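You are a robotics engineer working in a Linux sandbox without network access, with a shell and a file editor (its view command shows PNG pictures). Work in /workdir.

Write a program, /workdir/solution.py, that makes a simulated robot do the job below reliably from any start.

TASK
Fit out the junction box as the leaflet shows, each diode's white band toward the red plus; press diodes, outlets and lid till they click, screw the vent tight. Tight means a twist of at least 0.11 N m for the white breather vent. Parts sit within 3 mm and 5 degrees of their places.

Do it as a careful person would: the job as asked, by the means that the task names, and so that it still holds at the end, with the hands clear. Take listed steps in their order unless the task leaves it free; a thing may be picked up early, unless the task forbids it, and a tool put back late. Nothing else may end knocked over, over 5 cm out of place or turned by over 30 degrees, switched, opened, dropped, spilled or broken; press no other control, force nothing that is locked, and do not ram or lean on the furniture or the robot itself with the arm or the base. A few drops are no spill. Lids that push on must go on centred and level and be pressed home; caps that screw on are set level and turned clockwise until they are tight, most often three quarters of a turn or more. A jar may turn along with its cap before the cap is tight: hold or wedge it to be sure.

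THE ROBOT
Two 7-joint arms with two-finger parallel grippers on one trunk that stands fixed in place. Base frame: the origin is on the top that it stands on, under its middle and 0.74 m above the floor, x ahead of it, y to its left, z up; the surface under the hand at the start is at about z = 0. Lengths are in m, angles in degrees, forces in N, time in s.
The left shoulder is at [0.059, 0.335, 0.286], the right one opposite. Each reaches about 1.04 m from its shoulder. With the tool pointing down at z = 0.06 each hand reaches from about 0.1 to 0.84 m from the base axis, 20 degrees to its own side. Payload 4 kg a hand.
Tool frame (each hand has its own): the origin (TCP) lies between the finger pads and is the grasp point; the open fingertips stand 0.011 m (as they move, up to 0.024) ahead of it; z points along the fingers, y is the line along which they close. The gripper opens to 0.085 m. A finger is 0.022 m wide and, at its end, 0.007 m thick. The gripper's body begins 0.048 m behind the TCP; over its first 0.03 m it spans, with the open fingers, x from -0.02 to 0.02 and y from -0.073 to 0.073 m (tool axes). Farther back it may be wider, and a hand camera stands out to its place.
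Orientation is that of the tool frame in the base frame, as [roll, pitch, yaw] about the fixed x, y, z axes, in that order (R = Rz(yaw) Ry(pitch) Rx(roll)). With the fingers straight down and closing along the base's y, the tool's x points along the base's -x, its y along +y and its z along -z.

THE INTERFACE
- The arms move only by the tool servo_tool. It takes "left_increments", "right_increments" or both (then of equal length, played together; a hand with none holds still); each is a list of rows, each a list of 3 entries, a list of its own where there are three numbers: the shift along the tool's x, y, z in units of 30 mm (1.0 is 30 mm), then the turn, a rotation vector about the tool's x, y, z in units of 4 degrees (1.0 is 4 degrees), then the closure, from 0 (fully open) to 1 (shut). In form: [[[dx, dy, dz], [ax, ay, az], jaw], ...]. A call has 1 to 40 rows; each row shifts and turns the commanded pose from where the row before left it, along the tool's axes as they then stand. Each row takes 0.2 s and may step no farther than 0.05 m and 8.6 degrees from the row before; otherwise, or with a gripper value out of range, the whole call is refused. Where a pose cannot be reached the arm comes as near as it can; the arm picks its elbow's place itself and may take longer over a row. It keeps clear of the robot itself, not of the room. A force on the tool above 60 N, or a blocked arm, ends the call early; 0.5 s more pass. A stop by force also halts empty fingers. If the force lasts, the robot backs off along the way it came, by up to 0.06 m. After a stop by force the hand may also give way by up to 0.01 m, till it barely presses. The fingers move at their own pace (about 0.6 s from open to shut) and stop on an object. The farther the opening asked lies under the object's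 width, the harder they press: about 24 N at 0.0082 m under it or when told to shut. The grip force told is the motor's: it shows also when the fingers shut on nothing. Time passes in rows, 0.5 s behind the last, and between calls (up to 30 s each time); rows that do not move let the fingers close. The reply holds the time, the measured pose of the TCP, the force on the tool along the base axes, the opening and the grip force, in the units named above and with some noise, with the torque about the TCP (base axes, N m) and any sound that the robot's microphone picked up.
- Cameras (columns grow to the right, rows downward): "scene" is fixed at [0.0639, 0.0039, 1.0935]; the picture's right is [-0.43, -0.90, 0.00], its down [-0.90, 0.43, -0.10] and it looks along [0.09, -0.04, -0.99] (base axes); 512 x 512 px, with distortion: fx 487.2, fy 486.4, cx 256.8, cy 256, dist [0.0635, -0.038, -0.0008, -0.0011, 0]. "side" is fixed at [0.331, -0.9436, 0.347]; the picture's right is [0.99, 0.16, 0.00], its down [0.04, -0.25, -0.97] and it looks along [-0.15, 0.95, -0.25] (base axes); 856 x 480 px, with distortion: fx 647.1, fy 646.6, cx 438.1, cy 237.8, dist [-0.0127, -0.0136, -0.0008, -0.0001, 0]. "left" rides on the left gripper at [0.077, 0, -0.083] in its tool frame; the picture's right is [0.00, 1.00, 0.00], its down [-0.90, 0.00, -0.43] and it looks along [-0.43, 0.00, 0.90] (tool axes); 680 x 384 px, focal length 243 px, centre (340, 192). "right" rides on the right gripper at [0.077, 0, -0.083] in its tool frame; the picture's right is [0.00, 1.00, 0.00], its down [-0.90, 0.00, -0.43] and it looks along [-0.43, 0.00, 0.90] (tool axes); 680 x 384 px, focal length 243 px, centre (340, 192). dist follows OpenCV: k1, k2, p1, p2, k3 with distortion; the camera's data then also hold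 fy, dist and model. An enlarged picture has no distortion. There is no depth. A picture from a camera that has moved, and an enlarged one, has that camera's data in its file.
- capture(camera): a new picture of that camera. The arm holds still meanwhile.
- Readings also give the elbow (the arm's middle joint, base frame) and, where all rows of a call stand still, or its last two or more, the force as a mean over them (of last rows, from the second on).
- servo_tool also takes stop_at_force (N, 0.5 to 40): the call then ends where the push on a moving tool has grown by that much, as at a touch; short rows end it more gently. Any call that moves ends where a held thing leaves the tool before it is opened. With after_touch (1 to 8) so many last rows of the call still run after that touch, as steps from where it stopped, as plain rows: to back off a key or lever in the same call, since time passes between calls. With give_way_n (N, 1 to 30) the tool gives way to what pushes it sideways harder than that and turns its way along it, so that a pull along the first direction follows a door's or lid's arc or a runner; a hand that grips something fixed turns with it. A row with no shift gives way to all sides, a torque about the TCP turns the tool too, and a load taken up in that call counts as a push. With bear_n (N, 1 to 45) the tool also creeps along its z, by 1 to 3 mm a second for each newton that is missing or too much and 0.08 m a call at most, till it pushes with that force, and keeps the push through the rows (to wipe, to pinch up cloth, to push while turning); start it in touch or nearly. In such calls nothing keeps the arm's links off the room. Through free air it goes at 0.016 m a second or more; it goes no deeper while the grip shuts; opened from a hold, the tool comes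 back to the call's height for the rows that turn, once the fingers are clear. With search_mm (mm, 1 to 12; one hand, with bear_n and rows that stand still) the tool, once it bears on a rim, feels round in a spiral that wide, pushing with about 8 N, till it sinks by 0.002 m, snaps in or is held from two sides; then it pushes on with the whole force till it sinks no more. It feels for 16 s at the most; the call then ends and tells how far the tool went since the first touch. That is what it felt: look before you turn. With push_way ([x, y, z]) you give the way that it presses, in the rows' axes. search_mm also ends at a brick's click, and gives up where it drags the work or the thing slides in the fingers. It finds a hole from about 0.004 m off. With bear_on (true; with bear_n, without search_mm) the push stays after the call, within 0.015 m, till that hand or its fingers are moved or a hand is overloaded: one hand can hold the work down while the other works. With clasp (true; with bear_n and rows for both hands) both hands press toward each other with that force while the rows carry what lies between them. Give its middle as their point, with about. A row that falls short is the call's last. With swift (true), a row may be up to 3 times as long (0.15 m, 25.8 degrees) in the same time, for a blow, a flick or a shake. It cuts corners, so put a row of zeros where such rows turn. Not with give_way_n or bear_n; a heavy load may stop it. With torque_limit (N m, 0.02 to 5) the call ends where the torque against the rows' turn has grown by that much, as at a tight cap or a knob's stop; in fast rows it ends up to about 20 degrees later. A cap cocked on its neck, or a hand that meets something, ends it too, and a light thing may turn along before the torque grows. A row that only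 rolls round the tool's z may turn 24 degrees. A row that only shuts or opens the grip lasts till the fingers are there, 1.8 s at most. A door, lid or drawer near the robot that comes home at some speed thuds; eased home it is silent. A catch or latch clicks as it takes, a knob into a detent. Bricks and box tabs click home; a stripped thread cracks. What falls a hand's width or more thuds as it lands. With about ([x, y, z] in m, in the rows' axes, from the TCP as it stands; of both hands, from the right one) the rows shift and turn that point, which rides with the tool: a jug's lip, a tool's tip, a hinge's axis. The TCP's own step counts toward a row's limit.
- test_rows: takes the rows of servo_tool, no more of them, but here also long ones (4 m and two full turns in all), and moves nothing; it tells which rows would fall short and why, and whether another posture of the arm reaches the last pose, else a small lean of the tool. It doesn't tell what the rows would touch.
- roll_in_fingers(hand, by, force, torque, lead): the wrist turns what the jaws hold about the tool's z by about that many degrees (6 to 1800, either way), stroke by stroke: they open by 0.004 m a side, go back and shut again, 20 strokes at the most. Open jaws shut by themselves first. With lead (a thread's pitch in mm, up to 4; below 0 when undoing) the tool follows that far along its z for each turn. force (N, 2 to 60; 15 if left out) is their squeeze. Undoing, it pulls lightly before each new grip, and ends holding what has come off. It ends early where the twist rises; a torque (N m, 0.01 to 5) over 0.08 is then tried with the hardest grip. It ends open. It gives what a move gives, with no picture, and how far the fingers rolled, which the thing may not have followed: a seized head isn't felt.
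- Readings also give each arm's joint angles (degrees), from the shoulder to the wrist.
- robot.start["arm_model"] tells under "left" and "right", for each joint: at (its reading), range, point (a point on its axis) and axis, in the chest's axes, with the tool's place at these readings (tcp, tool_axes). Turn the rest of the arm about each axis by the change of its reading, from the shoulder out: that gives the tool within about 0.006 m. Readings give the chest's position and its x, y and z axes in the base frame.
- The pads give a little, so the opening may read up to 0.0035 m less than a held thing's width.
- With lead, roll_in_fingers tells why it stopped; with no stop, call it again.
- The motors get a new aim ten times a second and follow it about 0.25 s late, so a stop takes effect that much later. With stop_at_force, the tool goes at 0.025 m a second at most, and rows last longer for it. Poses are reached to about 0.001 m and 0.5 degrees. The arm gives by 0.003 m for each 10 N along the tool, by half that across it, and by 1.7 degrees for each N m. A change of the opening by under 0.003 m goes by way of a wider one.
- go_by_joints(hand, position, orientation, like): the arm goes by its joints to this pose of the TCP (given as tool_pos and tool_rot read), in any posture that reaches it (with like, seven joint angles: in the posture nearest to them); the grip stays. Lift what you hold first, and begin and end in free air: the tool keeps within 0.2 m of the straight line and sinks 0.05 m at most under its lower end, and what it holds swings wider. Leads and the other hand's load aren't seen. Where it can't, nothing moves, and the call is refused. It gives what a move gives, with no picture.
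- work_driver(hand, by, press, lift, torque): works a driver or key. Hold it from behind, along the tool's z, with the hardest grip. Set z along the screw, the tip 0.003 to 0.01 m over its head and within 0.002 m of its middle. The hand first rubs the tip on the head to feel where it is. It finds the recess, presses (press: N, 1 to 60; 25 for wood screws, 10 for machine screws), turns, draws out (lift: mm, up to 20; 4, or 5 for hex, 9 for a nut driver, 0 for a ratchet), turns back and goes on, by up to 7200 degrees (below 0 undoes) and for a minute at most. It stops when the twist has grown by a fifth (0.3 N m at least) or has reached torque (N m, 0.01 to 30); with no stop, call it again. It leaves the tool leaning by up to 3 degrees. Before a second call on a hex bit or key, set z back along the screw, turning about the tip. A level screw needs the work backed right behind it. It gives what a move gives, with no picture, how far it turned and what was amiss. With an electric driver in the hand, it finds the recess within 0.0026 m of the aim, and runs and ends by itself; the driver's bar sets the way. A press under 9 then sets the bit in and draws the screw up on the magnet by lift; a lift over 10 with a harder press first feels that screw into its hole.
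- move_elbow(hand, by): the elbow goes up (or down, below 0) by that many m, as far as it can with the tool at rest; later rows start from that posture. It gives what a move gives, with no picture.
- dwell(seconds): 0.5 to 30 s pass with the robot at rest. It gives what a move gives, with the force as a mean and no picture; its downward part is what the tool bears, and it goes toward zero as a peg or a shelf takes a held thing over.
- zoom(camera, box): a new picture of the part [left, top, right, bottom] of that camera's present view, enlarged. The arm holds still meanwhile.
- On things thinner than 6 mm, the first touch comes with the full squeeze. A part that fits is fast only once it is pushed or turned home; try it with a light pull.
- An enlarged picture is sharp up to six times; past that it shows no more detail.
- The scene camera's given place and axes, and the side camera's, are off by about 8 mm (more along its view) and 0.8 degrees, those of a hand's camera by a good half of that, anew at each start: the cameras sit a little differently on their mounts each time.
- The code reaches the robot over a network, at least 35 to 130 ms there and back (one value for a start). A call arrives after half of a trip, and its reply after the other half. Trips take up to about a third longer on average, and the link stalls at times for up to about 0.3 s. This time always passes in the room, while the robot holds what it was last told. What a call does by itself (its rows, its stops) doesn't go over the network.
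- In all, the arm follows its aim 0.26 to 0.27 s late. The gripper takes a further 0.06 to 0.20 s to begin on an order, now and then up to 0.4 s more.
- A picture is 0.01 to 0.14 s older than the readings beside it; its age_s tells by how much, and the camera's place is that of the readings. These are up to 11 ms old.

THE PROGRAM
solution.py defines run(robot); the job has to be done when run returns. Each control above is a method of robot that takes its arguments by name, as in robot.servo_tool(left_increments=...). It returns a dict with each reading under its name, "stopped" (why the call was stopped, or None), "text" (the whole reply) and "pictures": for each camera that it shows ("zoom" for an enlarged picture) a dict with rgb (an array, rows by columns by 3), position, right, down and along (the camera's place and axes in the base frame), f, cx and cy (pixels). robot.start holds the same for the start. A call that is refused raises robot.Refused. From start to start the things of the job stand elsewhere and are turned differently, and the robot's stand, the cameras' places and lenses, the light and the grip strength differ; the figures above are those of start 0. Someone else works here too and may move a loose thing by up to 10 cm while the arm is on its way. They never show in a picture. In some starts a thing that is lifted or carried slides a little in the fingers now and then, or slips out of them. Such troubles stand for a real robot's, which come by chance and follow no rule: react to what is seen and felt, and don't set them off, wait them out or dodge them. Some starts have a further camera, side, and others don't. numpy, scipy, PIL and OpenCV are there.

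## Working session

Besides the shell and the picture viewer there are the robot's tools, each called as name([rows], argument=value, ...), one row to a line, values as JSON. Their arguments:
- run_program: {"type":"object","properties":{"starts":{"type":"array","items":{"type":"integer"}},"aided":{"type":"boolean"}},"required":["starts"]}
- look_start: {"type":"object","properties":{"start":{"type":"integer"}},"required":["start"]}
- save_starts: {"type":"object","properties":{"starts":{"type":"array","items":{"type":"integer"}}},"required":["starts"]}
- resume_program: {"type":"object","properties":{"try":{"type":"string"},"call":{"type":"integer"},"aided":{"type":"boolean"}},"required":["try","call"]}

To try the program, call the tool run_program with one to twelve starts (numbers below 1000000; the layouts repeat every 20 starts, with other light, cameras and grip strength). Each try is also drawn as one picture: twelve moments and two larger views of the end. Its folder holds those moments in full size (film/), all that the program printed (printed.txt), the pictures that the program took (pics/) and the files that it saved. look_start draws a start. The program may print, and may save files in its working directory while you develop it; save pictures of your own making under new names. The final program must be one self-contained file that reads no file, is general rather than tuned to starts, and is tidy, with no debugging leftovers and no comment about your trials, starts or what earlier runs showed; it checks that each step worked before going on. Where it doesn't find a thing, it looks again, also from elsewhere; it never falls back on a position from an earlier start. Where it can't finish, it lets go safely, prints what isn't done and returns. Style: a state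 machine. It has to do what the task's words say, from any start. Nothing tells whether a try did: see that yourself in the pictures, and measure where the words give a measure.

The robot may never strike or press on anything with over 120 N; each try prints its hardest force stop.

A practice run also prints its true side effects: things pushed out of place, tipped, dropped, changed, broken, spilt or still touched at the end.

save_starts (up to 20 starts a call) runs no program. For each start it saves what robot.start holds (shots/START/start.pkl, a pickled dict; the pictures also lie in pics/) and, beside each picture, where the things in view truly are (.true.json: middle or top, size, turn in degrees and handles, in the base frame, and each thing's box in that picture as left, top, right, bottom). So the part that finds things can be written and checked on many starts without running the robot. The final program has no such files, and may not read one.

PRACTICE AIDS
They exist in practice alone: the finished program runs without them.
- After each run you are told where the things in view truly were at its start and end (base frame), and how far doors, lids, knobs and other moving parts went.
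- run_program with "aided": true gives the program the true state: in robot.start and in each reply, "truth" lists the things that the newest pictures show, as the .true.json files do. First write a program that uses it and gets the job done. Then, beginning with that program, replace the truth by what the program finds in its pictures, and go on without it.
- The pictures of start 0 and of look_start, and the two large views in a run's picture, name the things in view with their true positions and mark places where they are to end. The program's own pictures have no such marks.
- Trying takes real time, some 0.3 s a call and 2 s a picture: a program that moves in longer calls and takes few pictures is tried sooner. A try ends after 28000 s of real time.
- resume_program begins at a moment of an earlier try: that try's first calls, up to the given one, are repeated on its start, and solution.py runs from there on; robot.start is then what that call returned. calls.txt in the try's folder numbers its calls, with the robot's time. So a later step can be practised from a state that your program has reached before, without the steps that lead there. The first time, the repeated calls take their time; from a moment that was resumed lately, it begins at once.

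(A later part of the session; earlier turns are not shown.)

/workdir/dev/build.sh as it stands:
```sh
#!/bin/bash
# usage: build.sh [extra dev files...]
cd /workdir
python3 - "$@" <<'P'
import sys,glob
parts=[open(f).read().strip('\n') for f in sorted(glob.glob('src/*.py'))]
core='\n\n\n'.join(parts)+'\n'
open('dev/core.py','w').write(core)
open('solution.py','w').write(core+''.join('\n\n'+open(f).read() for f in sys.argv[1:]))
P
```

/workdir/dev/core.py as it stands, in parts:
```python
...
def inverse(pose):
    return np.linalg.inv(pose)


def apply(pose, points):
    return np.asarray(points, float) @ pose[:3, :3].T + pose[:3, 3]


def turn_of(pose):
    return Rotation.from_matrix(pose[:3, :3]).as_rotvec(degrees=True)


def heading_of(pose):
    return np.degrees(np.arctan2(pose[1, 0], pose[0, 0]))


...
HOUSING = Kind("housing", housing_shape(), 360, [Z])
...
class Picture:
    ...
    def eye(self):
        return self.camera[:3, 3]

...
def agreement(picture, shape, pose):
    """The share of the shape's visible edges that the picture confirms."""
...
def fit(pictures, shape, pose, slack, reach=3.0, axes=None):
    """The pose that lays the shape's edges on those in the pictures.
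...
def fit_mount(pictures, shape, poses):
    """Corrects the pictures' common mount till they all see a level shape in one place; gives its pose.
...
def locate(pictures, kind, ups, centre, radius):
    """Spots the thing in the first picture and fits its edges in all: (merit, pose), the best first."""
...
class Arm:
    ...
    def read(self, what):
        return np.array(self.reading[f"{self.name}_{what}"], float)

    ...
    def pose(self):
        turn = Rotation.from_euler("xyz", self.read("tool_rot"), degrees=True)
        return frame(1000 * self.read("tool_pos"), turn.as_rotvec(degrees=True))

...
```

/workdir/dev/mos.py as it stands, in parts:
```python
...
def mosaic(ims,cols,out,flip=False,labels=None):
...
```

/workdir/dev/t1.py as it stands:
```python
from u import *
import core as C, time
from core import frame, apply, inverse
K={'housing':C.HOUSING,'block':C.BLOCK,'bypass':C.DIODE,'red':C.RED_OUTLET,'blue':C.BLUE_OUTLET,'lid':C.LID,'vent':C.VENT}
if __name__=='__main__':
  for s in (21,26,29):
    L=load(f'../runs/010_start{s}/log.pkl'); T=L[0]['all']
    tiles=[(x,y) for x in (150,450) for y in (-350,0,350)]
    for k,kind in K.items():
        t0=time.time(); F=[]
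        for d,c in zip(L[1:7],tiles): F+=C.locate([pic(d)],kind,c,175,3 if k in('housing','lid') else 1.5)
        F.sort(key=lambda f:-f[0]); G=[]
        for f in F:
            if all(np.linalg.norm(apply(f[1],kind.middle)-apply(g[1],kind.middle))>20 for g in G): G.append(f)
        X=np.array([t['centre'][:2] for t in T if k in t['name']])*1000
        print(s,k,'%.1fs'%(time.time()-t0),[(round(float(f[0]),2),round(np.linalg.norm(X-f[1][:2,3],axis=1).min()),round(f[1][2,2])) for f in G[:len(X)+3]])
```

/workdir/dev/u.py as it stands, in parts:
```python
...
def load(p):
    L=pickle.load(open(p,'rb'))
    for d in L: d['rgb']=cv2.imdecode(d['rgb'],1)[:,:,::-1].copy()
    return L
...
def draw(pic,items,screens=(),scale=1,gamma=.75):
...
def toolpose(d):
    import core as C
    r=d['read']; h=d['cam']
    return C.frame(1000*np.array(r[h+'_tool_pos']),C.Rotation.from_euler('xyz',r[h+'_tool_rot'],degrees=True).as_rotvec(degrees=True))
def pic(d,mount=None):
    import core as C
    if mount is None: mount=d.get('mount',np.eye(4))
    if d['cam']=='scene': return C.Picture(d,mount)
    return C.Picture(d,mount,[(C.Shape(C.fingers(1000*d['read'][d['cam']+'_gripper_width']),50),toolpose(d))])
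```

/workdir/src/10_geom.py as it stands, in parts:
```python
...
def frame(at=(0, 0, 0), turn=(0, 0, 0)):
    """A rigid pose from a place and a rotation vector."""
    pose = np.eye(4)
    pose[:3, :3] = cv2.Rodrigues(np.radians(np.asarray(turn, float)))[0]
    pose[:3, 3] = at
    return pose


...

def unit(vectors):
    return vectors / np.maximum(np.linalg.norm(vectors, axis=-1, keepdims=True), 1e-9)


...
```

```bash
cd /workdir && cut -c1-230 runs/012_start10/trace.txt | sed -n '7,200p'
```

```text
== terminal block
 #16 26.2  r  [471.0, -141.9, 101.8] F [0.4, -0.2, 0.0] M [0.04, -0.05, 0.03] w 85.4 0.1 
 #18 27.9  r  [470.9, -141.8, 101.9] F [0.2, 0.4, 0.2] M [0.0, 0.0, 0.01] w 52.4 0.1 
 #20 31.3  r  [476.8, -143.6, 85.9] F [-0.1, -0.5, 0.4] M [0.01, 0.0, -0.05] w 51.8 0.0 
   fit terminal block [0.1, 0.02, 0.05, -0.07, -0.08, 0.09] 0.9
 #22 34.2  r {'stop_at_force': 4} [473.4, -143.0, 37.4] F [-0.4, 0.6, -0.6] M [0.0, -0.02, 0.02] w 51.8 0.0 
   fit terminal block [-0.15, 0.02, 0.01, -0.17, -0.05, 0.02] 0.9
 #24 35.7  r {'stop_at_force': 4} [474.6, -143.2, 23.5] F [-0.2, 0.0, 0.1] M [-0.01, -0.03, -0.01] w 51.8 0.0 
   fit terminal block [0.15, -0.05, 0.07, -0.01, -0.05, 0.03] 0.88
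grip err [0.45, 0.64, 0.98, -0.49, -0.03, -0.13]
 #26 37.2  r  [474.9, -143.3, 23.4] F [0.6, -0.3, -0.2] M [0.03, 0.05, 0.01] w 39.9 45.1 
 #27 38.2  r  [475.2, -143.5, 33.3] F [-0.3, 0.2, -0.4] M [0.02, 0.0, 0.03] w 39.9 44.3 
   fit terminal block [-0.52, -0.35, 0.12, 0.07, -0.17, 0.06] 0.98
 #30 42.2  r  [380.8, -41.9, 69.0] F [0.8, 0.0, -0.6] M [-0.02, -0.01, -0.02] w 39.9 44.9 
   fit terminal block [0.13, -0.07, -0.03, -0.08, 0.11, 0.14] 0.98
   fit housing [0.37, -0.31, 0.0, -0.0, 0.01, 0.01] 0.79
 #33 44.5  r {'stop_at_force': 4} [384.2, -39.7, 42.5] F [0.1, -0.5, -0.1] M [0.0, -0.01, -0.05] w 39.9 44.6 
 #34 45.3  r  [384.2, -39.7, 42.4] F [0.6, -0.5, -0.5] M [-0.02, 0.01, 0.01] w 39.9 45.2 
   fit terminal block [0.18, 0.37, 0.16, 0.11, -0.01, 0.03] 0.98
hover err [-0.49, -0.97, 9.45, 0.27, 0.23, -0.14]
 #36 46.4  r {'stop_at_force': 4} [383.9, -39.9, 41.1] F [0.2, 0.1, -0.2] M [-0.03, 0.02, 0.0] w 39.9 44.2 
 #37 47.2  r  [383.8, -40.1, 40.9] F [0.4, 0.4, -0.8] M [0.02, 0.0, 0.04] w 39.9 44.5 
hover err [-0.05, -0.77, 7.94, -0.23, 0.13, -0.14]
 #38 48.2  r {'stop_at_force': 4} [384.5, -40.8, 41.1] F [-0.3, 0.1, -0.6] M [0.0, 0.04, 0.01] w 39.9 44.7 
 #39 49.0  r  [384.5, -40.9, 41.1] F [-0.2, -0.6, 0.0] M [-0.01, -0.01, 0.02] w 39.9 44.4 
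hover err [-0.59, 0.27, 8.15, 0.37, -0.27, -0.13]
 #40 50.0  r {'stop_at_force': 4} [384.2, -41.1, 42.0] F [0.2, 0.6, -0.4] M [-0.02, -0.01, 0.01] w 39.9 44.5 
 #41 50.8  r  [384.2, -41.1, 41.9] F [0.3, -0.2, -0.2] M [-0.01, 0.0, -0.02] w 39.9 44.9 
hover err [-0.45, 0.23, 8.94, -0.23, 0.13, 0.36]
 #42 51.7  r {'stop_at_force': 4} [384.1, -41.1, 41.8] F [0.0, 0.2, -0.9] M [0.0, -0.01, 0.01] w 39.9 44.6 
 #43 52.5  r  [384.2, -41.1, 41.8] F [0.0, -1.1, -0.7] M [0.02, 0.04, 0.02] w 39.9 44.5 
hover err [-0.45, 0.23, 8.84, -0.23, 0.13, -0.14]
 #44 53.5  r {'stop_at_force': 4} [383.4, -40.9, 40.8] F [-0.1, 0.2, -0.6] M [0.02, -0.01, 0.0] w 39.9 45.0 
 #45 54.3  r  [383.4, -40.9, 41.0] F [-0.5, -0.2, 0.2] M [-0.01, -0.02, -0.02] w 39.9 44.8 
hover err [0.51, 0.27, 8.05, 0.37, -0.27, -0.13]
 #46 56.0  r {'stop_at_force': 4} [383.5, -40.7, 33.4] F [-0.8, 0.4, 0.9] M [0.01, -0.03, -0.01] w 39.9 44.6 stopped in row 6 (right hand): TOUCH
touch [0.41, 0.07, 0.45, 0.37, -0.27, -0.13]
 #47 58.1  r {'bear_n': 6} [383.8, -40.3, 33.2] F [-0.6, -1.2, 6.8] M [0.03, -0.06, -0.04] w 39.9 45.0 
6N [0.07, -0.37, 0.25, 0.27, -0.17, -0.13]
 #48 60.3  r {'bear_n': 12} [384.1, -40.2, 33.1] F [-2.2, -3.5, 13.2] M [0.01, -0.01, -0.03] w 39.9 45.4 
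12N [-0.23, -0.47, 0.15, 0.27, -0.17, -0.13]
   fit terminal block [-0.26, -0.37, -0.1, 0.25, 0.01, 0.07] 0.82
seen [-0.49, -0.83, 0.04, 0.52, -0.16, -0.06]
 #50 62.2  r  [384.1, -40.1, 33.2] F [0.2, 0.4, 0.1] M [0.03, 0.0, -0.02] w 48.8 0.0 
 #51 63.4  r  [384.0, -41.1, 49.9] F [-0.1, -0.1, 0.4] M [-0.01, -0.03, 0.03] w 48.8 0.1 
   fit terminal block [-0.28, -0.7, 0.25, 0.24, -0.31, -0.17] 0.97
== terminal block
 #54 66.0  r  [244.8, -113.4, 99.9] F [-0.1, 0.6, 0.3] M [0.02, -0.02, 0.01] w 48.8 0.0 
 #56 67.2  r  [245.0, -113.2, 100.0] F [-0.9, 0.2, 0.1] M [0.04, -0.02, 0.0] w 52.8 0.0 
 #58 68.4  r  [245.1, -111.9, 85.1] F [0.0, 0.4, 0.7] M [0.01, -0.02, -0.03] w 52.8 0.1 
   fit terminal block [-0.06, -0.07, 0.03, 0.07, 0.04, -0.03] 0.88
 #60 71.3  r {'stop_at_force': 4} [244.9, -112.3, 33.5] F [0.1, 0.0, -0.3] M [0.02, 0.02, 0.01] w 52.8 0.0 
   fit terminal block [0.4, 0.08, 0.08, -0.05, 0.01, 0.01] 0.9
 #62 72.6  r {'stop_at_force': 4} [245.4, -113.2, 25.1] F [-0.4, -0.1, -0.1] M [-0.01, 0.0, 0.04] w 52.8 0.1 
   fit terminal block [-0.08, 0.07, 0.03, 0.03, 0.04, -0.05] 0.96
grip err [-0.57, -0.07, -0.67, -0.01, -0.06, -0.01]
 #64 74.1  r  [245.5, -113.1, 25.1] F [-1.0, 1.0, 0.0] M [-0.01, -0.01, -0.02] w 40.2 44.3 
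 #65 75.1  r  [245.2, -112.8, 35.0] F [-0.7, 0.1, -0.5] M [0.02, -0.05, -0.01] w 40.2 44.9 
   fit terminal block [0.03, -0.25, 0.01, -0.25, 0.01, -0.02] 0.97
 #68 77.7  r  [386.1, -68.3, 73.7] F [0.0, -0.3, -0.2] M [0.01, 0.02, 0.01] w 0.0 34.2 stopped in row 10 (right hand): the held thing left the tool; the commanded pose is now the measured one
```

run_program(starts=[30,3], aided=true)

```text
start 30: the program crashed; ended at 245 s after 210 calls; force stops 0; side effects: none; picture: runs/013_start30/film.png
truly, at the start (base frame, m): brass terminal block middle [0.474, -0.142, 0.005], turned -171.0 degrees; brass terminal block middle [0.245, -0.112, 0.005], turned 91.0 degrees; brass terminal block middle [0.317, 0.207, 0.005], turned -58.0 degrees; brass terminal block middle [0.495, 0.108, 0.005], turned 82.0 degrees; bypass diode middle [0.412, 0.245, 0.01], turned 82.0 degrees; bypass diode middle [0.235, 0.083, 0.01], turned 51.0 degrees; bypass diode middle [0.297, -0.256, 0.01], turned -42.0 degrees; red cable outlet middle [0.231, -0.039, 0.01], turned -14.0 degrees; blue cable outlet middle [0.221, -0.19, 0.01], turned 163.0 degrees; finned lid middle [0.411, -0.298, 0.011], turned 73.0 degrees; white breather vent middle [0.482, -0.053, 0.01], turned 121.0 degrees; junction box leaflet middle [0.637, -0.08, 0.133], turned -90.0 degrees; diode board middle [0.408, 0.11, 0.006], turned -90.0 degrees; junction box housing middle [0.378, -0.08, 0.021], turned -90.0 degrees; scrap tray middle [0.428, 0.33, 0.015], turned -90.0 degrees; worn wheel middle [0.288, 0.34, 0.013], turned -90.0 degrees
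truly, at the end (base frame, m): brass terminal block middle [0.384, -0.041, 0.015], turned -90.0 degrees; brass terminal block middle [0.385, -0.067, 0.015], turned 90.0 degrees; brass terminal block middle [0.385, -0.093, 0.015], turned -90.0 degrees; brass terminal block middle [0.385, -0.118, 0.015], turned 90.0 degrees; bypass diode middle [0.384, -0.054, 0.023], turned -90.0 degrees; bypass diode middle [0.234, 0.017, 0.007], turned 138.0 degrees; bypass diode middle [0.297, -0.256, 0.01], turned -42.0 degrees; red cable outlet middle [0.231, -0.039, 0.01], turned -14.0 degrees; blue cable outlet middle [0.221, -0.19, 0.01], turned 163.0 degrees; finned lid middle [0.411, -0.298, 0.011], turned 73.0 degrees; white breather vent middle [0.482, -0.053, 0.01], turned 121.0 degrees; junction box housing middle [0.379, -0.079, 0.021], turned -90.0 degrees; diode board middle [0.408, 0.11, 0.006], turned -90.0 degrees; roller parts board middle [0.368, 0.62, 0.01], turned -90.0 degrees; new wheel middle [0.428, 0.62, 0.021], turned -90.0 degrees; junction box leaflet middle [0.637, -0.08, 0.133], turned -90.0 degrees
real 347 s
Traceback (most recent call last):
  File "solution.py", line 978, in run
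    x.pick(kind, get({'diode': 'bypass', 'red outlet': 'red', 'blue outlet': 'blue'}.get(kind.name, kind.name)), seat); x.carry(); x.insert()
                                                                                                                        ~~~~~~~^^
  File "solution.py", line 944, in carry
    a.travel(raised(goal, max(kind.entry+8, 46-s.seat[2, 3]))); s.inhand()
    ~~~~~~~~^^^^^^^^^^^^^^^^^^^^^^^^^^^^^^^^^^^^^^^^^^^^^^^^^^
  File "solution.py", line 688, in travel
    raise Setback(self.reading["stopped"])
<run_path>.Setback: stopped in row 12 (right hand): the held thing left the tool; the commanded pose is now the measured one

start 3: the program crashed; ended at 362 s after 302 calls; force stops 1, the hardest at 60 N; side effects: none; picture: runs/013_start3/film.png
truly, at the start (base frame, m): brass terminal block middle [0.244, 0.177, 0.005], turned 73.0 degrees; brass terminal block middle [0.241, 0.113, 0.005], turned -174.0 degrees; brass terminal block middle [0.489, -0.058, 0.005], turned 57.0 degrees; brass terminal block middle [0.129, -0.03, 0.005], turned -117.0 degrees; bypass diode middle [0.291, 0.075, 0.01], turned -93.0 degrees; bypass diode middle [0.346, -0.181, 0.01], turned 17.0 degrees; bypass diode middle [0.481, -0.124, 0.01], turned -74.0 degrees; red cable outlet middle [0.25, -0.092, 0.01], turned 26.0 degrees; blue cable outlet middle [0.22, -0.237, 0.01], turned 174.0 degrees; finned lid middle [0.418, -0.304, 0.011], turned -86.0 degrees; white breather vent middle [0.269, 0.013, 0.01], turned -50.0 degrees; junction box leaflet middle [0.637, -0.08, 0.133], turned -90.0 degrees; diode board middle [0.408, 0.11, 0.006], turned -90.0 degrees; junction box housing middle [0.378, -0.08, 0.021], turned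 -90.0 degrees; scrap tray middle [0.428, 0.33, 0.015], turned -90.0 degrees; worn wheel middle [0.288, 0.34, 0.013], turned -90.0 degrees
truly, at the end (base frame, m): brass terminal block middle [0.178, 0.224, 0.005], turned 74.0 degrees; brass terminal block middle [0.384, -0.067, 0.015], turned -90.0 degrees; brass terminal block middle [0.384, -0.092, 0.015], turned 90.0 degrees; brass terminal block middle [0.387, -0.112, 0.019], turned -90.0 degrees; bypass diode middle [0.39, -0.045, 0.017], turned -89.0 degrees; bypass diode middle [0.347, -0.089, 0.02], turned -87.0 degrees; bypass diode middle [0.386, -0.104, 0.031], turned -88.0 degrees; red cable outlet middle [0.34, -0.04, 0.025], turned -91.0 degrees; blue cable outlet middle [0.22, -0.237, 0.01], turned 174.0 degrees; finned lid middle [0.418, -0.304, 0.011], turned -86.0 degrees; white breather vent middle [0.269, 0.013, 0.01], turned -50.0 degrees; junction box housing middle [0.378, -0.08, 0.021], turned -90.0 degrees; diode board middle [0.408, 0.11, 0.006], turned -90.0 degrees; roller parts board middle [0.368, 0.62, 0.01], turned -90.0 degrees; junction box leaflet middle [0.637, -0.08, 0.133], turned -90.0 degrees; new wheel middle [0.428, 0.62, 0.021], turned -90.0 degrees
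real 479 s
Traceback (most recent call last):
  File "solution.py", line 978, in run
    x.pick(kind, get({'diode': 'bypass', 'red outlet': 'red', 'blue outlet': 'blue'}.get(kind.name, kind.name)), seat); x.carry(); x.insert()
    ~~~~~~^^^^^^^^^^^^^^^^^^^^^^^^^^^^^^^^^^^^^^^^^^^^^^^^^^^^^^^^^^^^^^^^^^^^^^^^^^^^^^^^^^^^^^^^^^^^^^^^^^^^^^^^^^^^
  File "solution.py", line 921, in pick
    a.travel(hand_pose((C[0], C[1], 100), a.bearing(C)+180+np.clip(a.sign*a.read('joint angles')[6], -100, 100)))
    ~~~~~~~~^^^^^^^^^^^^^^^^^^^^^^^^^^^^^^^^^^^^^^^^^^^^^^^^^^^^^^^^^^^^^^^^^^^^^^^^^^^^^^^^^^^^^^^^^^^^^^^^^^^^^
  File "solution.py", line 680, in travel
    raise Setback("a pose is out of reach")
<run_path>.Setback: a pose is out of reach
```

```bash
cd /workdir && cat > dev/tr.sh <<'P'
#!/bin/bash
# compact trace: only lines with contact, stop texts, and notes
grep -vE "^ #[0-9]+ [0-9.]+  [lr] (\{'stop_at_force': [0-9.]+\})? \[.*w [0-9.]+ [0-9.]+ $" "$1/trace.txt" | sed -E "s/ M \[[^]]*\]//; s/\{'//g; s/'//g; s/, / /g; s/\(right hand\)|\(left hand\)//; s/stop_at_force/saf/" | cut -c1-${2:-210}
P
chmod +x dev/tr.sh; dev/tr.sh runs/013_start30 | grep -v "hover err" | awk '/== diode/{f=1} f||/touch|12N|seen|==/'; echo; echo START3; dev/tr.sh runs/013_start3 | grep -v "hover err" | awk '/== /{n++} n==1||n==4||n==8'
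```

```text
== terminal block
touch [0.7 0.79 -0.11 -0.14 0.02 -0.13]
12N [0.3 0.39 -0.21 -0.14 0.02 -0.13]
seen [0.25 0.13 -0.3 0.12 0.02 -0.02]
== terminal block
touch [0.65 1.0 7.11 0.47 -0.15 -0.33]
12N [0.89 1.2 6.91 0.47 -0.25 -0.33]
seen [0.61 1.72 6.83 0.35 -0.04 -0.21]
== terminal block
touch [0.45 -0.78 0.17 0.11 -0.07 0.13]
12N [0.65 -0.63 0.07 0.01 -0.07 0.13]
seen [0.77 -0.7 -0.03 0.06 -0.1 0.12]
== terminal block
touch [-0.17 0.24 0.14 0.02 -0.04 0.18]
12N [-0.27 0.04 0.04 0.02 -0.04 0.18]
seen [-0.14 -0.41 -0.1 0.02 -0.13 0.2]
== diode
   fit diode [-0.07 0.22 -0.06 -0.2 -0.14 -0.57] 0.95
   fit diode [-0.02 0.4 -0.0 0.19 -0.15 0.16] 0.92
   fit diode [0.13 -0.24 0.01 0.18 0.03 -0.15] 0.95
grip err [-0.69 1.16 1.19 -0.07 0.15 -0.06]
   fit diode [0.37 -0.56 0.01 -0.25 0.56 -0.91] 0.84
   fit diode [-0.31 1.37 -0.31 1.3 0.38 0.3] 0.89
   fit housing [-0.02 -0.08 0.02 0.01 0.02 0.03] 0.9
   fit diode [0.18 0.27 -0.04 0.94 0.13 -0.09] 0.89
 #174 197.6  r saf: 4} [384.3 -52.8 55.5] F [0.1 0.6 0.8] w 14.2 30.2 stopped in row 2 : TOUCH
 #178 201.6  r saf: 4} [382.9 -52.7 55.0] F [-1.0 -0.6 1.1] w 14.2 29.9 stopped in row 3 : TOUCH
touch [-0.46 0.18 9.34 0.14 -0.37 -0.01]
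 #179 203.8  r bear_n: 6} [383.8 -52.9 53.9] F [-0.8 -0.3 6.2] w 14.2 29.8 
6N [0.38 0.04 8.24 0.24 -0.27 -0.01]
 #180 206.1  r bear_n: 12} [383.8 -52.7 46.6] F [0.3 0.6 5.1] w 14.2 29.7 
12N [0.5 0.35 0.94 0.44 -0.46 -0.21]
   fit diode [-0.24 0.01 -0.09 -0.13 0.08 -0.07] 0.81
seen [0.26 0.36 0.85 0.31 -0.38 -0.28]
   fit diode [-0.24 0.18 0.99 0.36 -0.9 0.08] 0.94
 #187 213.9  r saf: 3} [385.4 -53.4 56.7] F [-0.5 0.0 0.2] w 0.0 22.9 stopped in row 7 : TOUCH
top [0.07 -0.96 -0.78 0.2 -0.0 0.0]
 #188 216.1  r bear_n: 12} [385.7 -52.7 55.9] F [-2.7 -2.5 14.5] w 0.0 20.3 
top [-0.63 -1.27 0.02 0.2 -0.1 0.0]
 #189 218.4  r bear_n: 20} [385.8 -52.7 55.8] F [-3.3 -2.2 19.0] w 0.0 20.0 
top [-0.63 -1.37 0.12 0.3 -0.2 0.1]
 #190 220.6  r bear_n: 30} [386.0 -52.6 55.7] F [-5.6 -4.3 29.1] w 0.0 20.6 
top [-0.72 -1.57 0.22 0.3 -0.2 0.2]
 #191 222.8  r bear_n: 42} [386.2 -52.6 55.6] F [-7.6 -6.1 42.5] w 0.0 19.5 
top [-0.72 -1.77 0.32 0.3 -0.3 0.2]
   fit diode [0.13 0.44 0.09 1.16 0.01 -0.16] 0.92
== diode
   fit diode [-0.21 0.23 -0.06 -0.06 0.26 -0.38] 0.93
   fit diode [-0.1 0.04 -0.04 -0.31 0.1 0.04] 0.92
   fit diode [0.1 0.09 0.01 -0.09 -0.01 0.05] 0.96
grip err [-0.01 0.8 0.23 -0.02 0.01 0.01]
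   fit diode [0.59 -0.06 0.05 0.08 1.26 0.03] 0.9
 #210 244.7  r  [306.0 5.0 100.8] F [0.4 -0.2 -0.8] w 0.3 24.3 stopped in row 12 : the held thing left the tool; the commanded pose is now the measured one

START3
== terminal block
   fit terminal block [1.18 1.73 0.04 0.23 0.24 -1.57] 0.54
   fit terminal block [-0.0 0.0 0.0 -0.0 0.0 0.0] 0.0
   fit terminal block [0.59 0.01 0.02 -0.02 0.02 0.8] 0.01
grip err [0.11 1.0 -0.47 -0.26 -0.18 0.88]
   fit terminal block [0.02 0.39 0.01 0.39 0.0 -0.05] 0.01
   fit terminal block [-0.98 1.2 0.1 -1.38 0.25 -1.49] 0.13
   fit housing [0.18 0.35 -0.0 0.0 -0.0 0.08] 0.51
   fit terminal block [0.07 0.6 0.0 -0.47 -0.01 0.01] 0.2
 #36 49.8  r saf: 4} [383.9 -38.1 34.0] F [0.4 0.8 1.1] w 0.0 20.9 stopped in row 7 : TOUCH
touch [-0.75 0.36 -0.91 -0.44 0.09 -0.39]
 #37 52.0  r bear_n: 6} [384.1 -37.9 34.0] F [-1.6 -1.9 6.8] w 0.0 15.6 
6N [-0.99 0.12 -0.91 -0.54 0.19 -0.39]
 #38 54.3  r bear_n: 12} [384.1 -37.9 33.9] F [-2.4 -2.5 12.6] w 0.0 16.2 
12N [-0.99 0.07 -1.02 -0.64 0.19 -0.39]
   fit terminal block [-0.09 0.21 -0.08 -0.92 -0.12 0.46] 0.29
seen [-1.08 0.29 -1.1 -1.57 0.07 0.07]
   fit terminal block [-0.61 -0.13 -0.15 0.98 -1.9 -1.15] 0.32
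== terminal block
   fit terminal block [1.1 2.42 0.08 0.66 0.34 0.48] 0.73
   fit terminal block [0.06 0.83 0.12 0.84 -0.01 0.03] 0.68
   fit terminal block [0.01 0.45 0.07 0.67 -0.0 0.41] 0.67
grip err [0.38 -0.16 0.22 -0.18 0.66 0.32]
   fit terminal block [-0.18 -0.3 0.16 1.17 -0.5 0.81] 0.64
   fit terminal block [-0.3 0.5 0.16 0.31 -0.27 -0.07] 0.68
   fit housing [1.24 0.34 -0.01 0.01 0.01 0.01] 0.59
 #121 145.1  r saf: 4} [387.1 -118.6 41.9] F [0.1 0.1 0.3] w 40.0 25.6 stopped in row 7 : TOUCH
   fit terminal block [-0.19 -0.34 0.16 -0.39 -0.2 -0.31] 0.67
 #126 149.1  r saf: 4} [386.2 -119.1 41.8] F [-0.3 -0.6 0.2] w 40.0 25.6 stopped in row 3 : TOUCH
touch [-0.03 -0.22 7.83 0.07 -0.22 -0.25]
 #127 151.3  r bear_n: 6} [386.4 -119.0 41.6] F [-0.3 -0.8 4.5] w 40.0 25.7 
6N [-0.32 -0.36 7.63 -0.02 -0.01 -0.26]
 #128 153.6  r bear_n: 12} [386.6 -118.4 40.7] F [-1.8 0.2 13.9] w 40.0 25.5 
12N [-0.48 -0.96 6.73 -0.02 -0.11 -0.25]
   fit terminal block [-0.31 1.11 0.34 4.2 -0.11 -0.56] 0.69
seen [-0.78 0.15 7.06 4.17 -0.24 -0.81]
   fit terminal block [0.4 -0.4 -2.97 5.31 2.07 0.66] 0.51
== red outlet
 #262 314.4  r  [249.2 -92.0 99.9] F [0.4 0.5 -0.8] w 50.5 0.1 stops so far: 1 the hardest at 60 N
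 #264 316.1  r  [249.5 -91.9 99.7] F [-0.7 0.1 0.2] w 30.3 0.2 stops so far: 1 the hardest at 60 N
 #266 317.9  r  [259.8 -110.8 87.0] F [0.1 0.2 -0.1] w 30.3 0.0 stops so far: 1 the hardest at 60 N
   fit red outlet [0.15 -0.62 0.11 -0.34 0.74 -0.13] 0.86
 #268 320.6  r saf: 4} [260.1 -109.5 49.0] F [0.2 -0.3 0.1] w 30.3 0.1 stops so far: 1 the hardest at 60 N
   fit red outlet [-0.7 -0.02 0.08 -0.6 0.38 -0.07] 0.79
 #270 322.6  r saf: 4} [259.9 -112.1 28.4] F [0.4 -0.7 -0.4] w 30.3 0.0 stops so far: 1 the hardest at 60 N
   fit red outlet [-0.32 0.03 0.09 -0.0 0.11 -0.21] 0.78
grip err [-0.55 -0.54 -0.42 0.22 0.2 -0.38]
 #272 324.0  r  [260.4 -113.0 28.8] F [-0.3 1.1 0.0] w 17.9 25.7 stops so far: 1 the hardest at 60 N
 #273 325.1  r  [259.8 -112.2 37.9] F [-0.2 -0.2 -0.1] w 17.9 25.4 stops so far: 1 the hardest at 60 N
   fit red outlet [1.85 -0.22 1.54 -0.12 -2.75 0.82] 0.78
 #276 330.1  r  [307.4 -41.7 72.5] F [-0.3 1.2 -0.1] w 17.9 25.6 stops so far: 1 the hardest at 60 N
   fit red outlet [0.22 -1.09 0.44 -0.28 -0.05 0.06] 0.83
   fit housing [0.88 1.1 -0.0 -0.01 -0.0 -0.04] 0.45
 #279 331.8  r saf: 4} [310.7 -39.0 65.7] F [0.1 0.7 -0.6] w 17.9 26.2 stops so far: 1 the hardest at 60 N
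 #280 332.6  r  [310.7 -39.0 65.9] F [0.2 -0.2 -0.7] w 17.9 26.2 stops so far: 1 the hardest at 60 N
   fit red outlet [0.22 -0.01 0.31 0.06 0.09 0.18] 0.82
 #282 333.9  r saf: 4} [309.4 -38.9 66.0] F [-0.5 0.0 -0.6] w 17.9 25.5 stops so far: 1 the hardest at 60 N
 #283 334.8  r  [309.3 -39.0 65.9] F [0.9 0.2 0.1] w 17.9 25.8 stops so far: 1 the hardest at 60 N
 #284 335.8  r saf: 4} [309.3 -38.8 65.2] F [0.4 -0.3 1.2] w 17.9 25.9 stops so far: 1 the hardest at 60 N
 #285 336.7  r  [309.3 -38.9 65.2] F [-0.5 0.4 1.1] w 17.9 25.5 stops so far: 1 the hardest at 60 N
 #286 337.8  r saf: 4} [309.4 -39.0 64.7] F [0.0 0.0 -0.7] w 17.9 26.3 stops so far: 1 the hardest at 60 N | stopped in row 3 : TOUCH
touch [-0.13 0.05 22.04 -0.06 -0.13 0.02]
 #287 340.1  r bear_n: 6} [310.1 -37.6 63.8] F [-0.4 -0.6 5.8] w 17.9 25.6 stops so far: 1 the hardest at 60 N
6N [0.73 1.48 21.26 0.03 -0.43 0.01]
 #288 342.3  r bear_n: 12} [310.2 -37.3 55.1] F [-1.0 -0.7 6.6] w 17.9 25.4 stops so far: 1 the hardest at 60 N
12N [0.88 1.82 12.6 0.13 -0.53 0.01]
   fit red outlet [1.9 0.13 1.53 -0.23 -3.92 -0.58] 0.37
seen [2.76 1.95 14.15 -0.1 -4.45 -0.58]
 #290 344.2  r  [310.4 -37.3 55.3] F [-0.5 0.6 0.4] w 25.5 0.0 stops so far: 1 the hardest at 60 N
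 #291 345.4  r  [308.6 -38.2 73.6] F [-0.3 0.8 0.9] w 25.5 0.0 stops so far: 1 the hardest at 60 N
   fit red outlet [0.08 -0.1 1.06 2.0 2.07 -0.69] 0.1
 #293 347.1  r  [308.4 -37.9 74.6] F [-1.6 0.2 2.6] w 0.0 16.1 stops so far: 1 the hardest at 60 N
 #294 348.4  r  [328.7 -40.1 67.8] F [-0.7 -1.0 -0.1] w 0.0 21.3 stops so far: 1 the hardest at 60 N | stopped in row 3 : the held thing left the tool; the commanded pose is now the measured one
 #295 350.2  r saf: 3} [331.0 -40.4 61.8] F [0.0 0.3 1.5] w 0.0 20.7 stops so far: 1 the hardest at 60 N | stopped in row 6 : TOUCH
top [-1.49 0.02 -1.9 -0.0 -0.4 -0.0]
 #296 352.5  r bear_n: 12} [331.3 -37.5 58.7] F [-1.2 2.3 10.6] w 0.0 20.6 stops so far: 1 the hardest at 60 N
top [-1.22 -2.88 1.2 0.6 -0.0 -0.2]
 #297 354.7  r bear_n: 20} [331.4 -37.3 58.2] F [-2.3 1.9 19.2] w 0.0 21.2 stops so far: 1 the hardest at 60 N
top [-1.12 -3.08 1.7 0.6 -0.0 -0.3]
 #298 356.9  r bear_n: 30} [331.3 -37.4 57.3] F [-4.6 -2.1 29.0] w 0.0 16.3 stops so far: 1 the hardest at 60 N
top [-1.22 -2.98 2.6 0.6 0.2 -0.3]
 #299 359.2  r bear_n: 42} [331.6 -36.7 56.7] F [-7.0 -3.2 42.4] w 0.0 16.2 stops so far: 1 the hardest at 60 N
top [-0.92 -3.68 3.2 0.8 0.4 -0.3]
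 #300 360.4  r  [330.0 -41.4 58.1] F [0.1 -0.6 0.6] w 0.0 20.7 stops so far: 1 the hardest at 60 N
 #301 361.9  r  [330.4 -41.0 57.8] F [0.7 0.7 0.2] w 50.0 0.0 stops so far: 1 the hardest at 60 N
   fit red outlet [0.1 -1.11 0.89 -0.02 -0.49 -1.01] 0.44
```

```bash
cd /workdir && grep -il "click" runs/013_*/*.txt; grep -ihE "click|sound|heard|thud" runs/013_*/trace.txt runs/012*/trace.txt | cut -c1-300; grep -E "^ #(18[0-9]|19[0-3]) " runs/013_start30/trace.txt | cut -c1-260; tail -5 runs/013_start30/calls.txt | cut -c1-250; grep CAL runs/013_start3/trace.txt; cd dev; cat > t6.py <<'P'
from t1 import *
L=load('../runs/013_start3/log.pkl'); mount=np.eye(4); P=[pic(d,mount) for d in L[:4]]; H=(378,-80,0); Q=[]
for p in P:
    f=C.locate([p],C.HOUSING,[C.Z],H,40); q=C.fit([p],C.HOUSING.shape,f[0][1],np.array([5,5,6,.6,.6,2]),4); Q.append(q)
    print(f[0][0],f[0][1][:3,3],C.turn_of(f[0][1]),q[:3,3],C.turn_of(q),C.agreement(p,C.HOUSING.shape,q))
Hp=C.fit_mount(P,C.HOUSING.shape,Q)
print(Hp[:2,3],round(C.heading_of(Hp),2),mount[:3,3].round(1),C.turn_of(mount).round(2),[round(float(C.agreement(p,C.HOUSING.shape,Hp)),2) for p in P])
mosaic([draw(p,[(C.HOUSING.shape,Hp)]) for p in P],2,'../view/a.png')
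P
OMP_NUM_THREADS=1 python3 t6.py
```

```text
 #180 206.1  r {'bear_n': 12} [383.8, -52.7, 46.6] F [0.3, 0.6, 5.1] M [0.06, 0.02, -0.16] w 14.2 29.7 
 #182 207.9  r  [383.3, -52.8, 46.5] F [0.2, 1.1, 0.5] M [-0.02, -0.01, 0.02] w 22.5 0.0 
 #183 209.2  r  [383.5, -54.2, 65.6] F [-0.2, 0.0, -0.8] M [-0.01, -0.03, -0.05] w 22.5 0.1 
 #185 210.8  r  [383.5, -54.3, 65.4] F [-0.1, -0.4, -0.4] M [0.0, 0.01, -0.04] w 0.0 22.2 
 #186 211.9  r  [384.2, -52.2, 64.3] F [-0.5, -0.2, -0.2] M [-0.02, -0.01, 0.03] w 0.0 22.2 
 #187 213.9  r {'stop_at_force': 3} [385.4, -53.4, 56.7] F [-0.5, 0.0, 0.2] M [0.0, 0.01, 0.01] w 0.0 22.9 stopped in row 7 (right hand): TOUCH
 #188 216.1  r {'bear_n': 12} [385.7, -52.7, 55.9] F [-2.7, -2.5, 14.5] M [-0.08, 0.1, -0.05] w 0.0 20.3 
 #189 218.4  r {'bear_n': 20} [385.8, -52.7, 55.8] F [-3.3, -2.2, 19.0] M [-0.11, 0.08, -0.04] w 0.0 20.0 
 #190 220.6  r {'bear_n': 30} [386.0, -52.6, 55.7] F [-5.6, -4.3, 29.1] M [-0.18, 0.1, -0.05] w 0.0 20.6 
 #191 222.8  r {'bear_n': 42} [386.2, -52.6, 55.6] F [-7.6, -6.1, 42.5] M [-0.19, 0.19, -0.06] w 0.0 19.5 
 #192 224.1  r  [386.0, -52.5, 56.5] F [-0.3, 1.1, 0.0] M [-0.03, 0.04, 0.01] w 0.0 22.7 
 #193 225.8  r  [385.7, -52.0, 56.8] F [0.6, 0.2, -0.4] M [0.02, 0.02, -0.03] w 50.2 0.1 
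206 240.3 s servo_tool
207 241.4 s servo_tool
208 241.5 s zoom
209 241.7 s test_rows
210 244.7 s servo_tool
CAL [[0.999931, -0.011722, 0.0, 378.385368], [0.011722, 0.999931, 0.0, -80.329906], [0.0, 0.0, 1.0, 0.0], [0.0, 0.0, 0.0, 1.0]] [[0.999877, 0.01217, 0.009938, -3.291508], [-0.012187, 0.999924, 0.00162, 4.198414], [-0.009917, -0.001741, 0.999949, 6.584859], [0.0, 0.0, 0.0, 1.0]]
0.3162543565994381 [382.28  -85.273  -0.015] [ 1.467 -1.962 -0.954] [382.424 -86.387   3.518] [ 1.62  -2.409 -0.124] 0.5765459946222665
0.4357745301065605 [383.998 -84.409   0.043] [ 2.005 -0.225 -0.159] [382.705 -86.474   7.512] [ 1.461 -0.08   0.149] 0.7098177374147342
0.41889216035873206 [380.368 -73.996  -0.041] [-1.367 -1.858 -0.554] [378.661 -74.949   3.247] [-1.365 -1.126 -0.353] 0.5623054370404879
0.3864435779350973 [377.768 -73.603   0.045] [-0.217  0.111 -0.323] [377.491 -73.227   0.821] [-0.117  0.262 -0.23 ] 0.5659504835885755
[378.39 -80.32] 0.66 [-3.3  4.2  6.6] [-0.09  0.57 -0.69] [0.62, 0.57, 0.53, 0.34]
```

View /workdir/view/a.png

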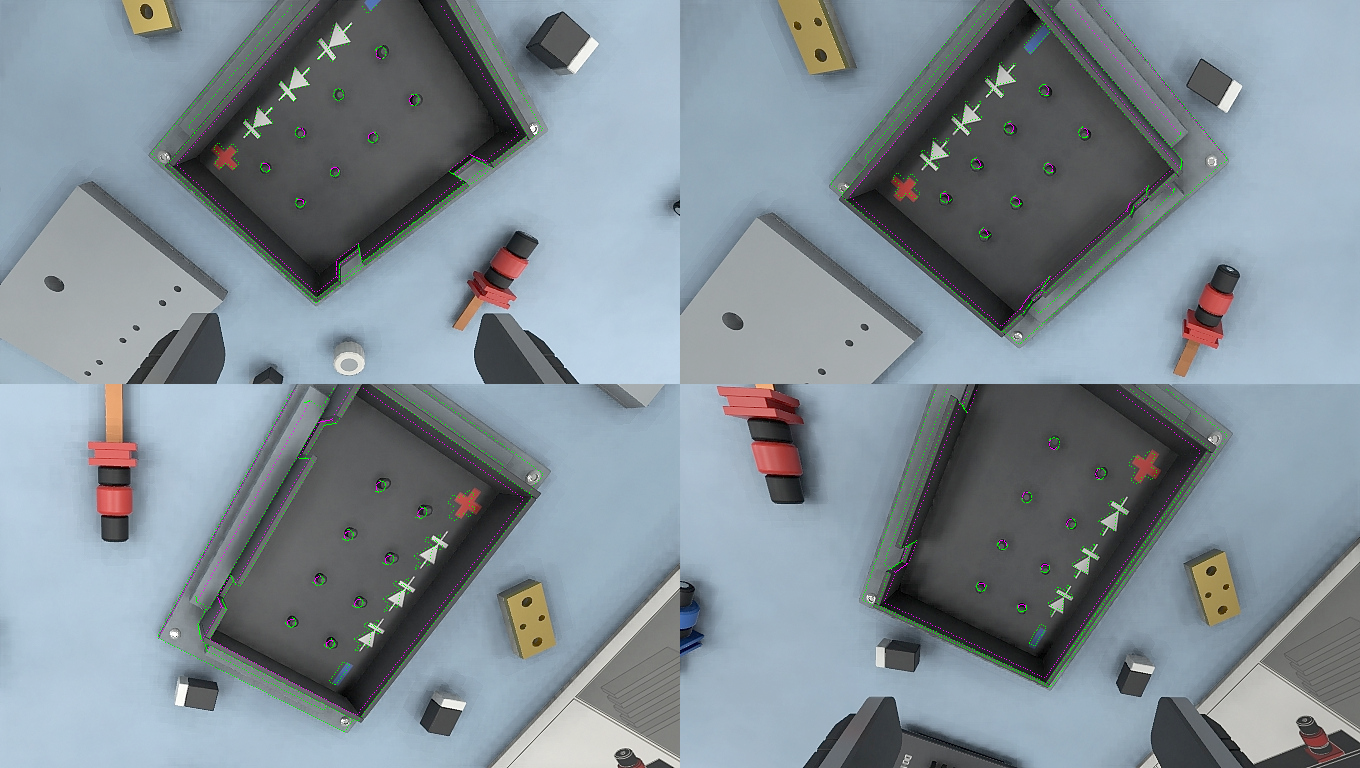

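```bash
cd /workdir/dev; cat > t7.py <<'P'
from t1 import *
L=load('../runs/013_start30/log.pkl')
print(L[5]['position'].tolist(),L[5]['right'].tolist(),L[5]['down'].tolist(),L[5]['f'],L[5]['cx'],L[5]['cy'])
E=[]
for d in L:
    g=inverse(toolpose(d))@pic(d).given; E.append(np.r_[g[:3,3],C.turn_of(g),apply(inverse(g),(0,0,20))])
E=np.array(E); print(E.mean(0),E.std(0),np.abs(E-E.mean(0)).max(0),sep='\n')
KN={k.name:k for k in K.values()}
ims=[]
for d in L:
    if d['tag']=='diode' and 'fits' in d and d['fits'][0][0]=='diode':
        q=inverse(toolpose(d))@d['fits'][0][1]; print(d['n'],q[:3,3],d['age_s'])
        ims.append(draw(pic(d),[(KN[n].shape,q) for n,q in d['fits']])[:,150:530])
mosaic(ims[2:10],4,'../view/a.png')
P
OMP_NUM_THREADS=1 python3 t7.py; python3 -c "
import pickle
d=pickle.load(open('/workdir/shots/0/start.pkl','rb')); print(d.keys())"
```

```text
[0.5511, -0.1303, 0.1672] [0.1567, -0.9877, 0.001] [-0.8932, -0.1413, 0.4269] 1023.7 365.3 164.6
[ 77.134   0.006 -82.381 -19.953 -19.964  88.341  -0.03   25.648 125.593]
[0.363 0.253 0.195 0.045 0.042 0.034 0.263 0.384 0.248]
[0.878 0.604 0.453 0.108 0.13  0.072 0.627 0.871 0.551]
159 [-0.487 -0.167 93.403] 0.035
161 [ 0.528  0.497 48.02 ] 0.05
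163 [ 0.609 -1.198 32.011] 0.029
166 [ 0.973 -0.406 32.303] 0.022
169 [-0.404 -0.118 32.612] 0.041
173 [-0.671 -0.3   32.646] 0.022
181 [-0.686 -0.055 32.735] 0.04
184 [-2.657  0.497 51.527] 0.021
194 [ 0.89   1.555 43.68 ] 0.046
201 [-0.137 -0.232 92.342] 0.054
203 [-0.308  0.602 47.469] 0.045
205 [ 0.001 -0.814 32.966] 0.054
208 [-0.084 -0.606 33.018] 0.031
dict_keys(['stopped', 'text', 'time', 'left_tool_pos', 'left_tool_rot', 'left_ft_force', 'left_moment', 'left_gripper_width', 'left_gripper_force', 'left_joint angles', 'left_elbow', 'right_tool_pos', 'right_tool_rot', 'right_ft_force', 'right_moment', 'right_gripper_width', 'right_gripper_force', 'right_joint angles', 'right_elbow', 'chest position', 'chest axes', 'pictures', 'arm_model'])
```

View /workdir/view/a.png

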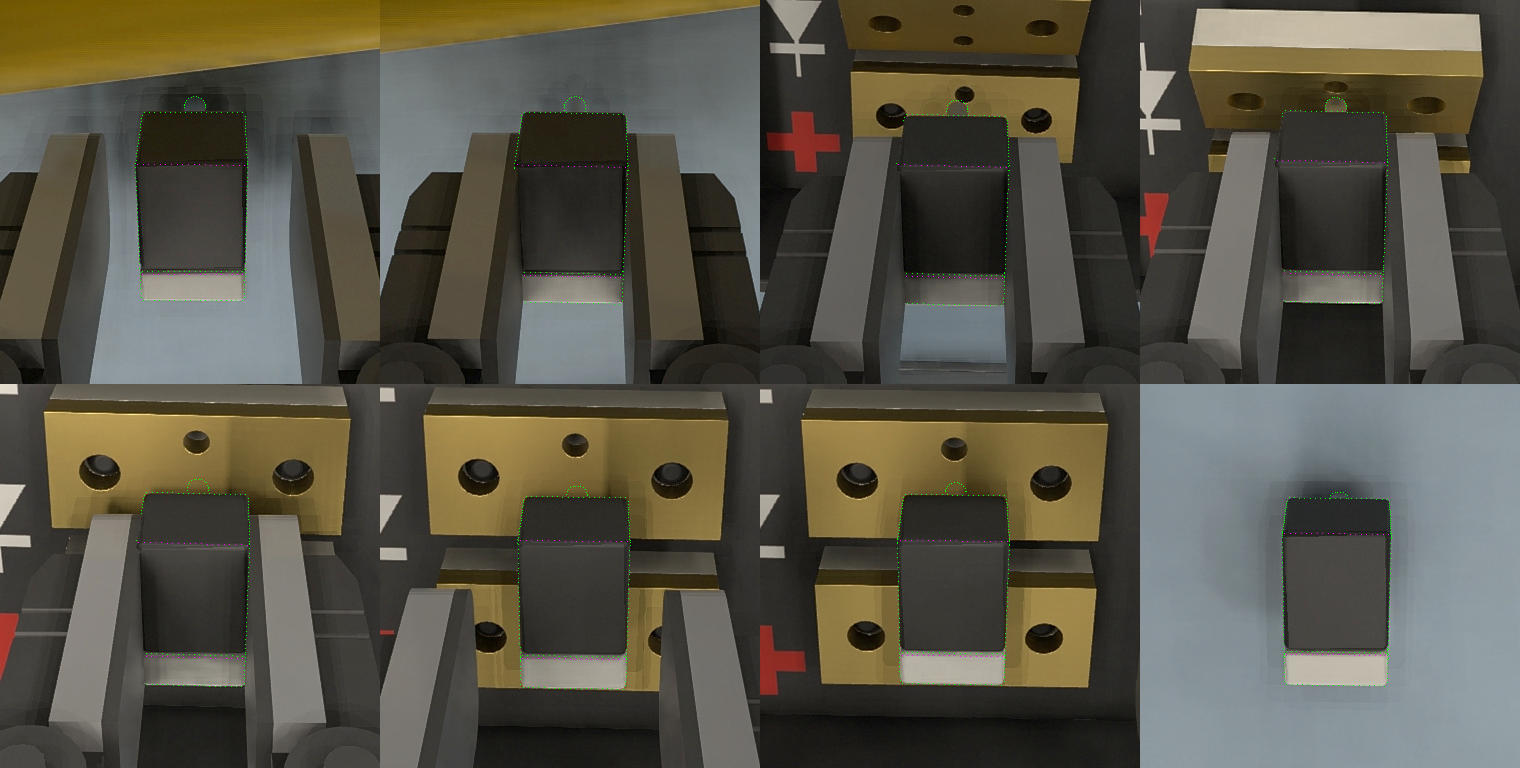

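```bash
cd /workdir; python3 - <<'P'
s=open('src/35_find.py').read()
s+='''

def fit_at_any_depth(picture, shape, pose):
    """Fits a shape whose distance from the camera is only roughly known."""
    sight = unit(pose[:3, 3] - picture.eye)
    fits = [fit([picture], shape, frame(depth * sight) @ pose, np.array([3, 3, 3, 0.3, 0.3, 2]), 3)
            for depth in (-14, -7, 0, 7, 14)]
    return max(fits, key=lambda fitted: agreement(picture, shape, fitted))
'''
open('src/35_find.py','w').write(s)
g=open('src/10_geom.py').read()
g=g.replace('''def unit(vectors):''','''def levelled(pose):
    return frame(pose[:3, 3], heading_of(pose) * Z)


def unit(vectors):''')
open('src/10_geom.py','w').write(g)
P
dev/build.sh; cd dev; cat > t6.py <<'P'
from t1 import *
for run,h in (('013_start3','right'),('013_start30','right'),('010_start21','left'),('010_start26','left'),('010_start26','right'),('010_start29','left')):
  L=[d for d in load(f'../runs/{run}/log.pkl') if d['cam']==h]; H={'3':(378,-80,0),'0':(378,-80,0),'1':(328,-30,0),'6':(378,20,0),'9':(328,-30,0)}[run[-1]]
  lens=inverse(toolpose(L[0]))@pic(L[0]).given
  for mode in ('cam','tool','mix'):
    mount=np.eye(4); P=[pic(d,mount) for d in L[:4]]; Q=[]
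    for p,d in zip(P,L):
        if mode=='tool': p.given=toolpose(d)@lens
        if mode=='mix': t=p.given@inverse(lens); t[:3,3]=toolpose(d)[:3,3]; p.given=t@lens
        Q.append(C.fit_at_any_depth(p,C.HOUSING.shape,C.levelled(C.locate([p],C.HOUSING,[C.Z],H,40)[0][1])))
    Hp=C.fit_mount(P,C.HOUSING.shape,Q)
    res=np.array([(C.fit([p],C.HOUSING.shape,Hp,np.array([1,1,1,0,0,0]),1)-Hp)[:3,3] for p in P])
    print(run,mode,Hp[:2,3].round(2),round(C.heading_of(Hp),2),mount[:3,3].round(1),C.turn_of(mount).round(2),[round(float(C.agreement(p,C.HOUSING.shape,Hp)),2) for p in P],res.std(0).round(2))
P
OMP_NUM_THREADS=1 python3 t6.py
```

```text
013_start3 cam [377.96 -80.54] -0.02 [-3.1  1.7 11.1] [-0.26  0.21 -0.12] [0.87, 0.82, 0.85, 0.89] [0.02 0.07 0.09]
013_start3 tool [378.01 -80.08] -0.03 [-3.5  1.8 11.1] [-0.28  0.21 -0.1 ] [0.87, 0.82, 0.85, 0.88] [0.06 0.11 0.05]
013_start3 mix [378.08 -80.12] -0.05 [-3.4  1.9 11.1] [-0.25  0.19 -0.09] [0.87, 0.82, 0.86, 0.88] [0.04 0.08 0.06]
013_start30 cam [378.1  -79.31] -0.09 [ 2.4 -4.8  6.1] [-0.34 -0.08 -0.12] [0.81, 0.8, 0.81, 0.89] [0.06 0.07 0.08]
013_start30 tool [378.06 -79.87] 0.04 [ 2.8 -4.5  5.8] [-0.16 -0.06 -0.21] [0.81, 0.79, 0.82, 0.89] [0.01 0.03 0.09]
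013_start30 mix [378.02 -79.74] 0.07 [ 2.8 -4.6  5.9] [-0.21 -0.05 -0.3 ] [0.81, 0.79, 0.82, 0.89] [0.02 0.03 0.08]
010_start21 cam [328.48 -30.7 ] -0.0 [-3.9  0.8  6.5] [0.14 0.32 0.05] [0.88, 0.83, 0.85, 0.89] [0.11 0.05 0.16]
010_start21 tool [327.81 -30.11] -0.03 [-4.7  0.8  6.4] [0.03 0.3  0.09] [0.87, 0.83, 0.85, 0.89] [0.12 0.04 0.19]
010_start21 mix [327.86 -30.2 ] -0.07 [-4.8  0.7  6.4] [0.02 0.36 0.13] [0.87, 0.84, 0.85, 0.89] [0.13 0.05 0.19]
010_start26 cam [377.7   19.92] -0.25 [-0.6  1.4  5.4] [-0.25 -0.4   0.03] [0.83, 0.77, 0.77, 0.85] [0.03 0.09 0.11]
010_start26 tool [377.93  20.24] 0.02 [-0.7  2.   5.6] [-0.16 -0.3  -0.18] [0.82, 0.77, 0.76, 0.85] [0.04 0.17 0.2 ]
010_start26 mix [378.11  20.19] -0.16 [-1.   1.8  5.6] [-0.24 -0.33 -0.03] [0.84, 0.77, 0.74, 0.85] [0.03 0.16 0.26]
010_start26 cam [377.96  19.8 ] 0.1 [5.5 3.2 2.7] [ 0.    0.15 -0.13] [0.84, 0.86, 0.83, 0.89] [0.02 0.04 0.09]
010_start26 tool [377.99  20.22] -0.01 [6.  2.9 2.5] [-0.    0.08 -0.02] [0.84, 0.87, 0.8, 0.89] [0.1  0.15 0.08]
010_start26 mix [378.22  20.25] 0.06 [5.8 2.9 2.6] [-0.04  0.22 -0.07] [0.83, 0.87, 0.83, 0.89] [0.06 0.07 0.07]
010_start29 cam [327.6  -30.09] 0.01 [0.6 2.7 1.1] [-0.1  -0.3  -0.64] [0.79, 0.82, 0.77, 0.82] [0.05 0.03 0.07]
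010_start29 tool [327.94 -29.87] 0.06 [0.4 3.3 1.4] [-0.01 -0.26 -0.63] [0.78, 0.82, 0.77, 0.82] [0.02 0.06 0.09]
010_start29 mix [328.11 -30.02] 0.03 [0.4 3.2 1.5] [-0.01 -0.32 -0.68] [0.77, 0.82, 0.77, 0.82] [0.01 0.06 0.1 ]
```

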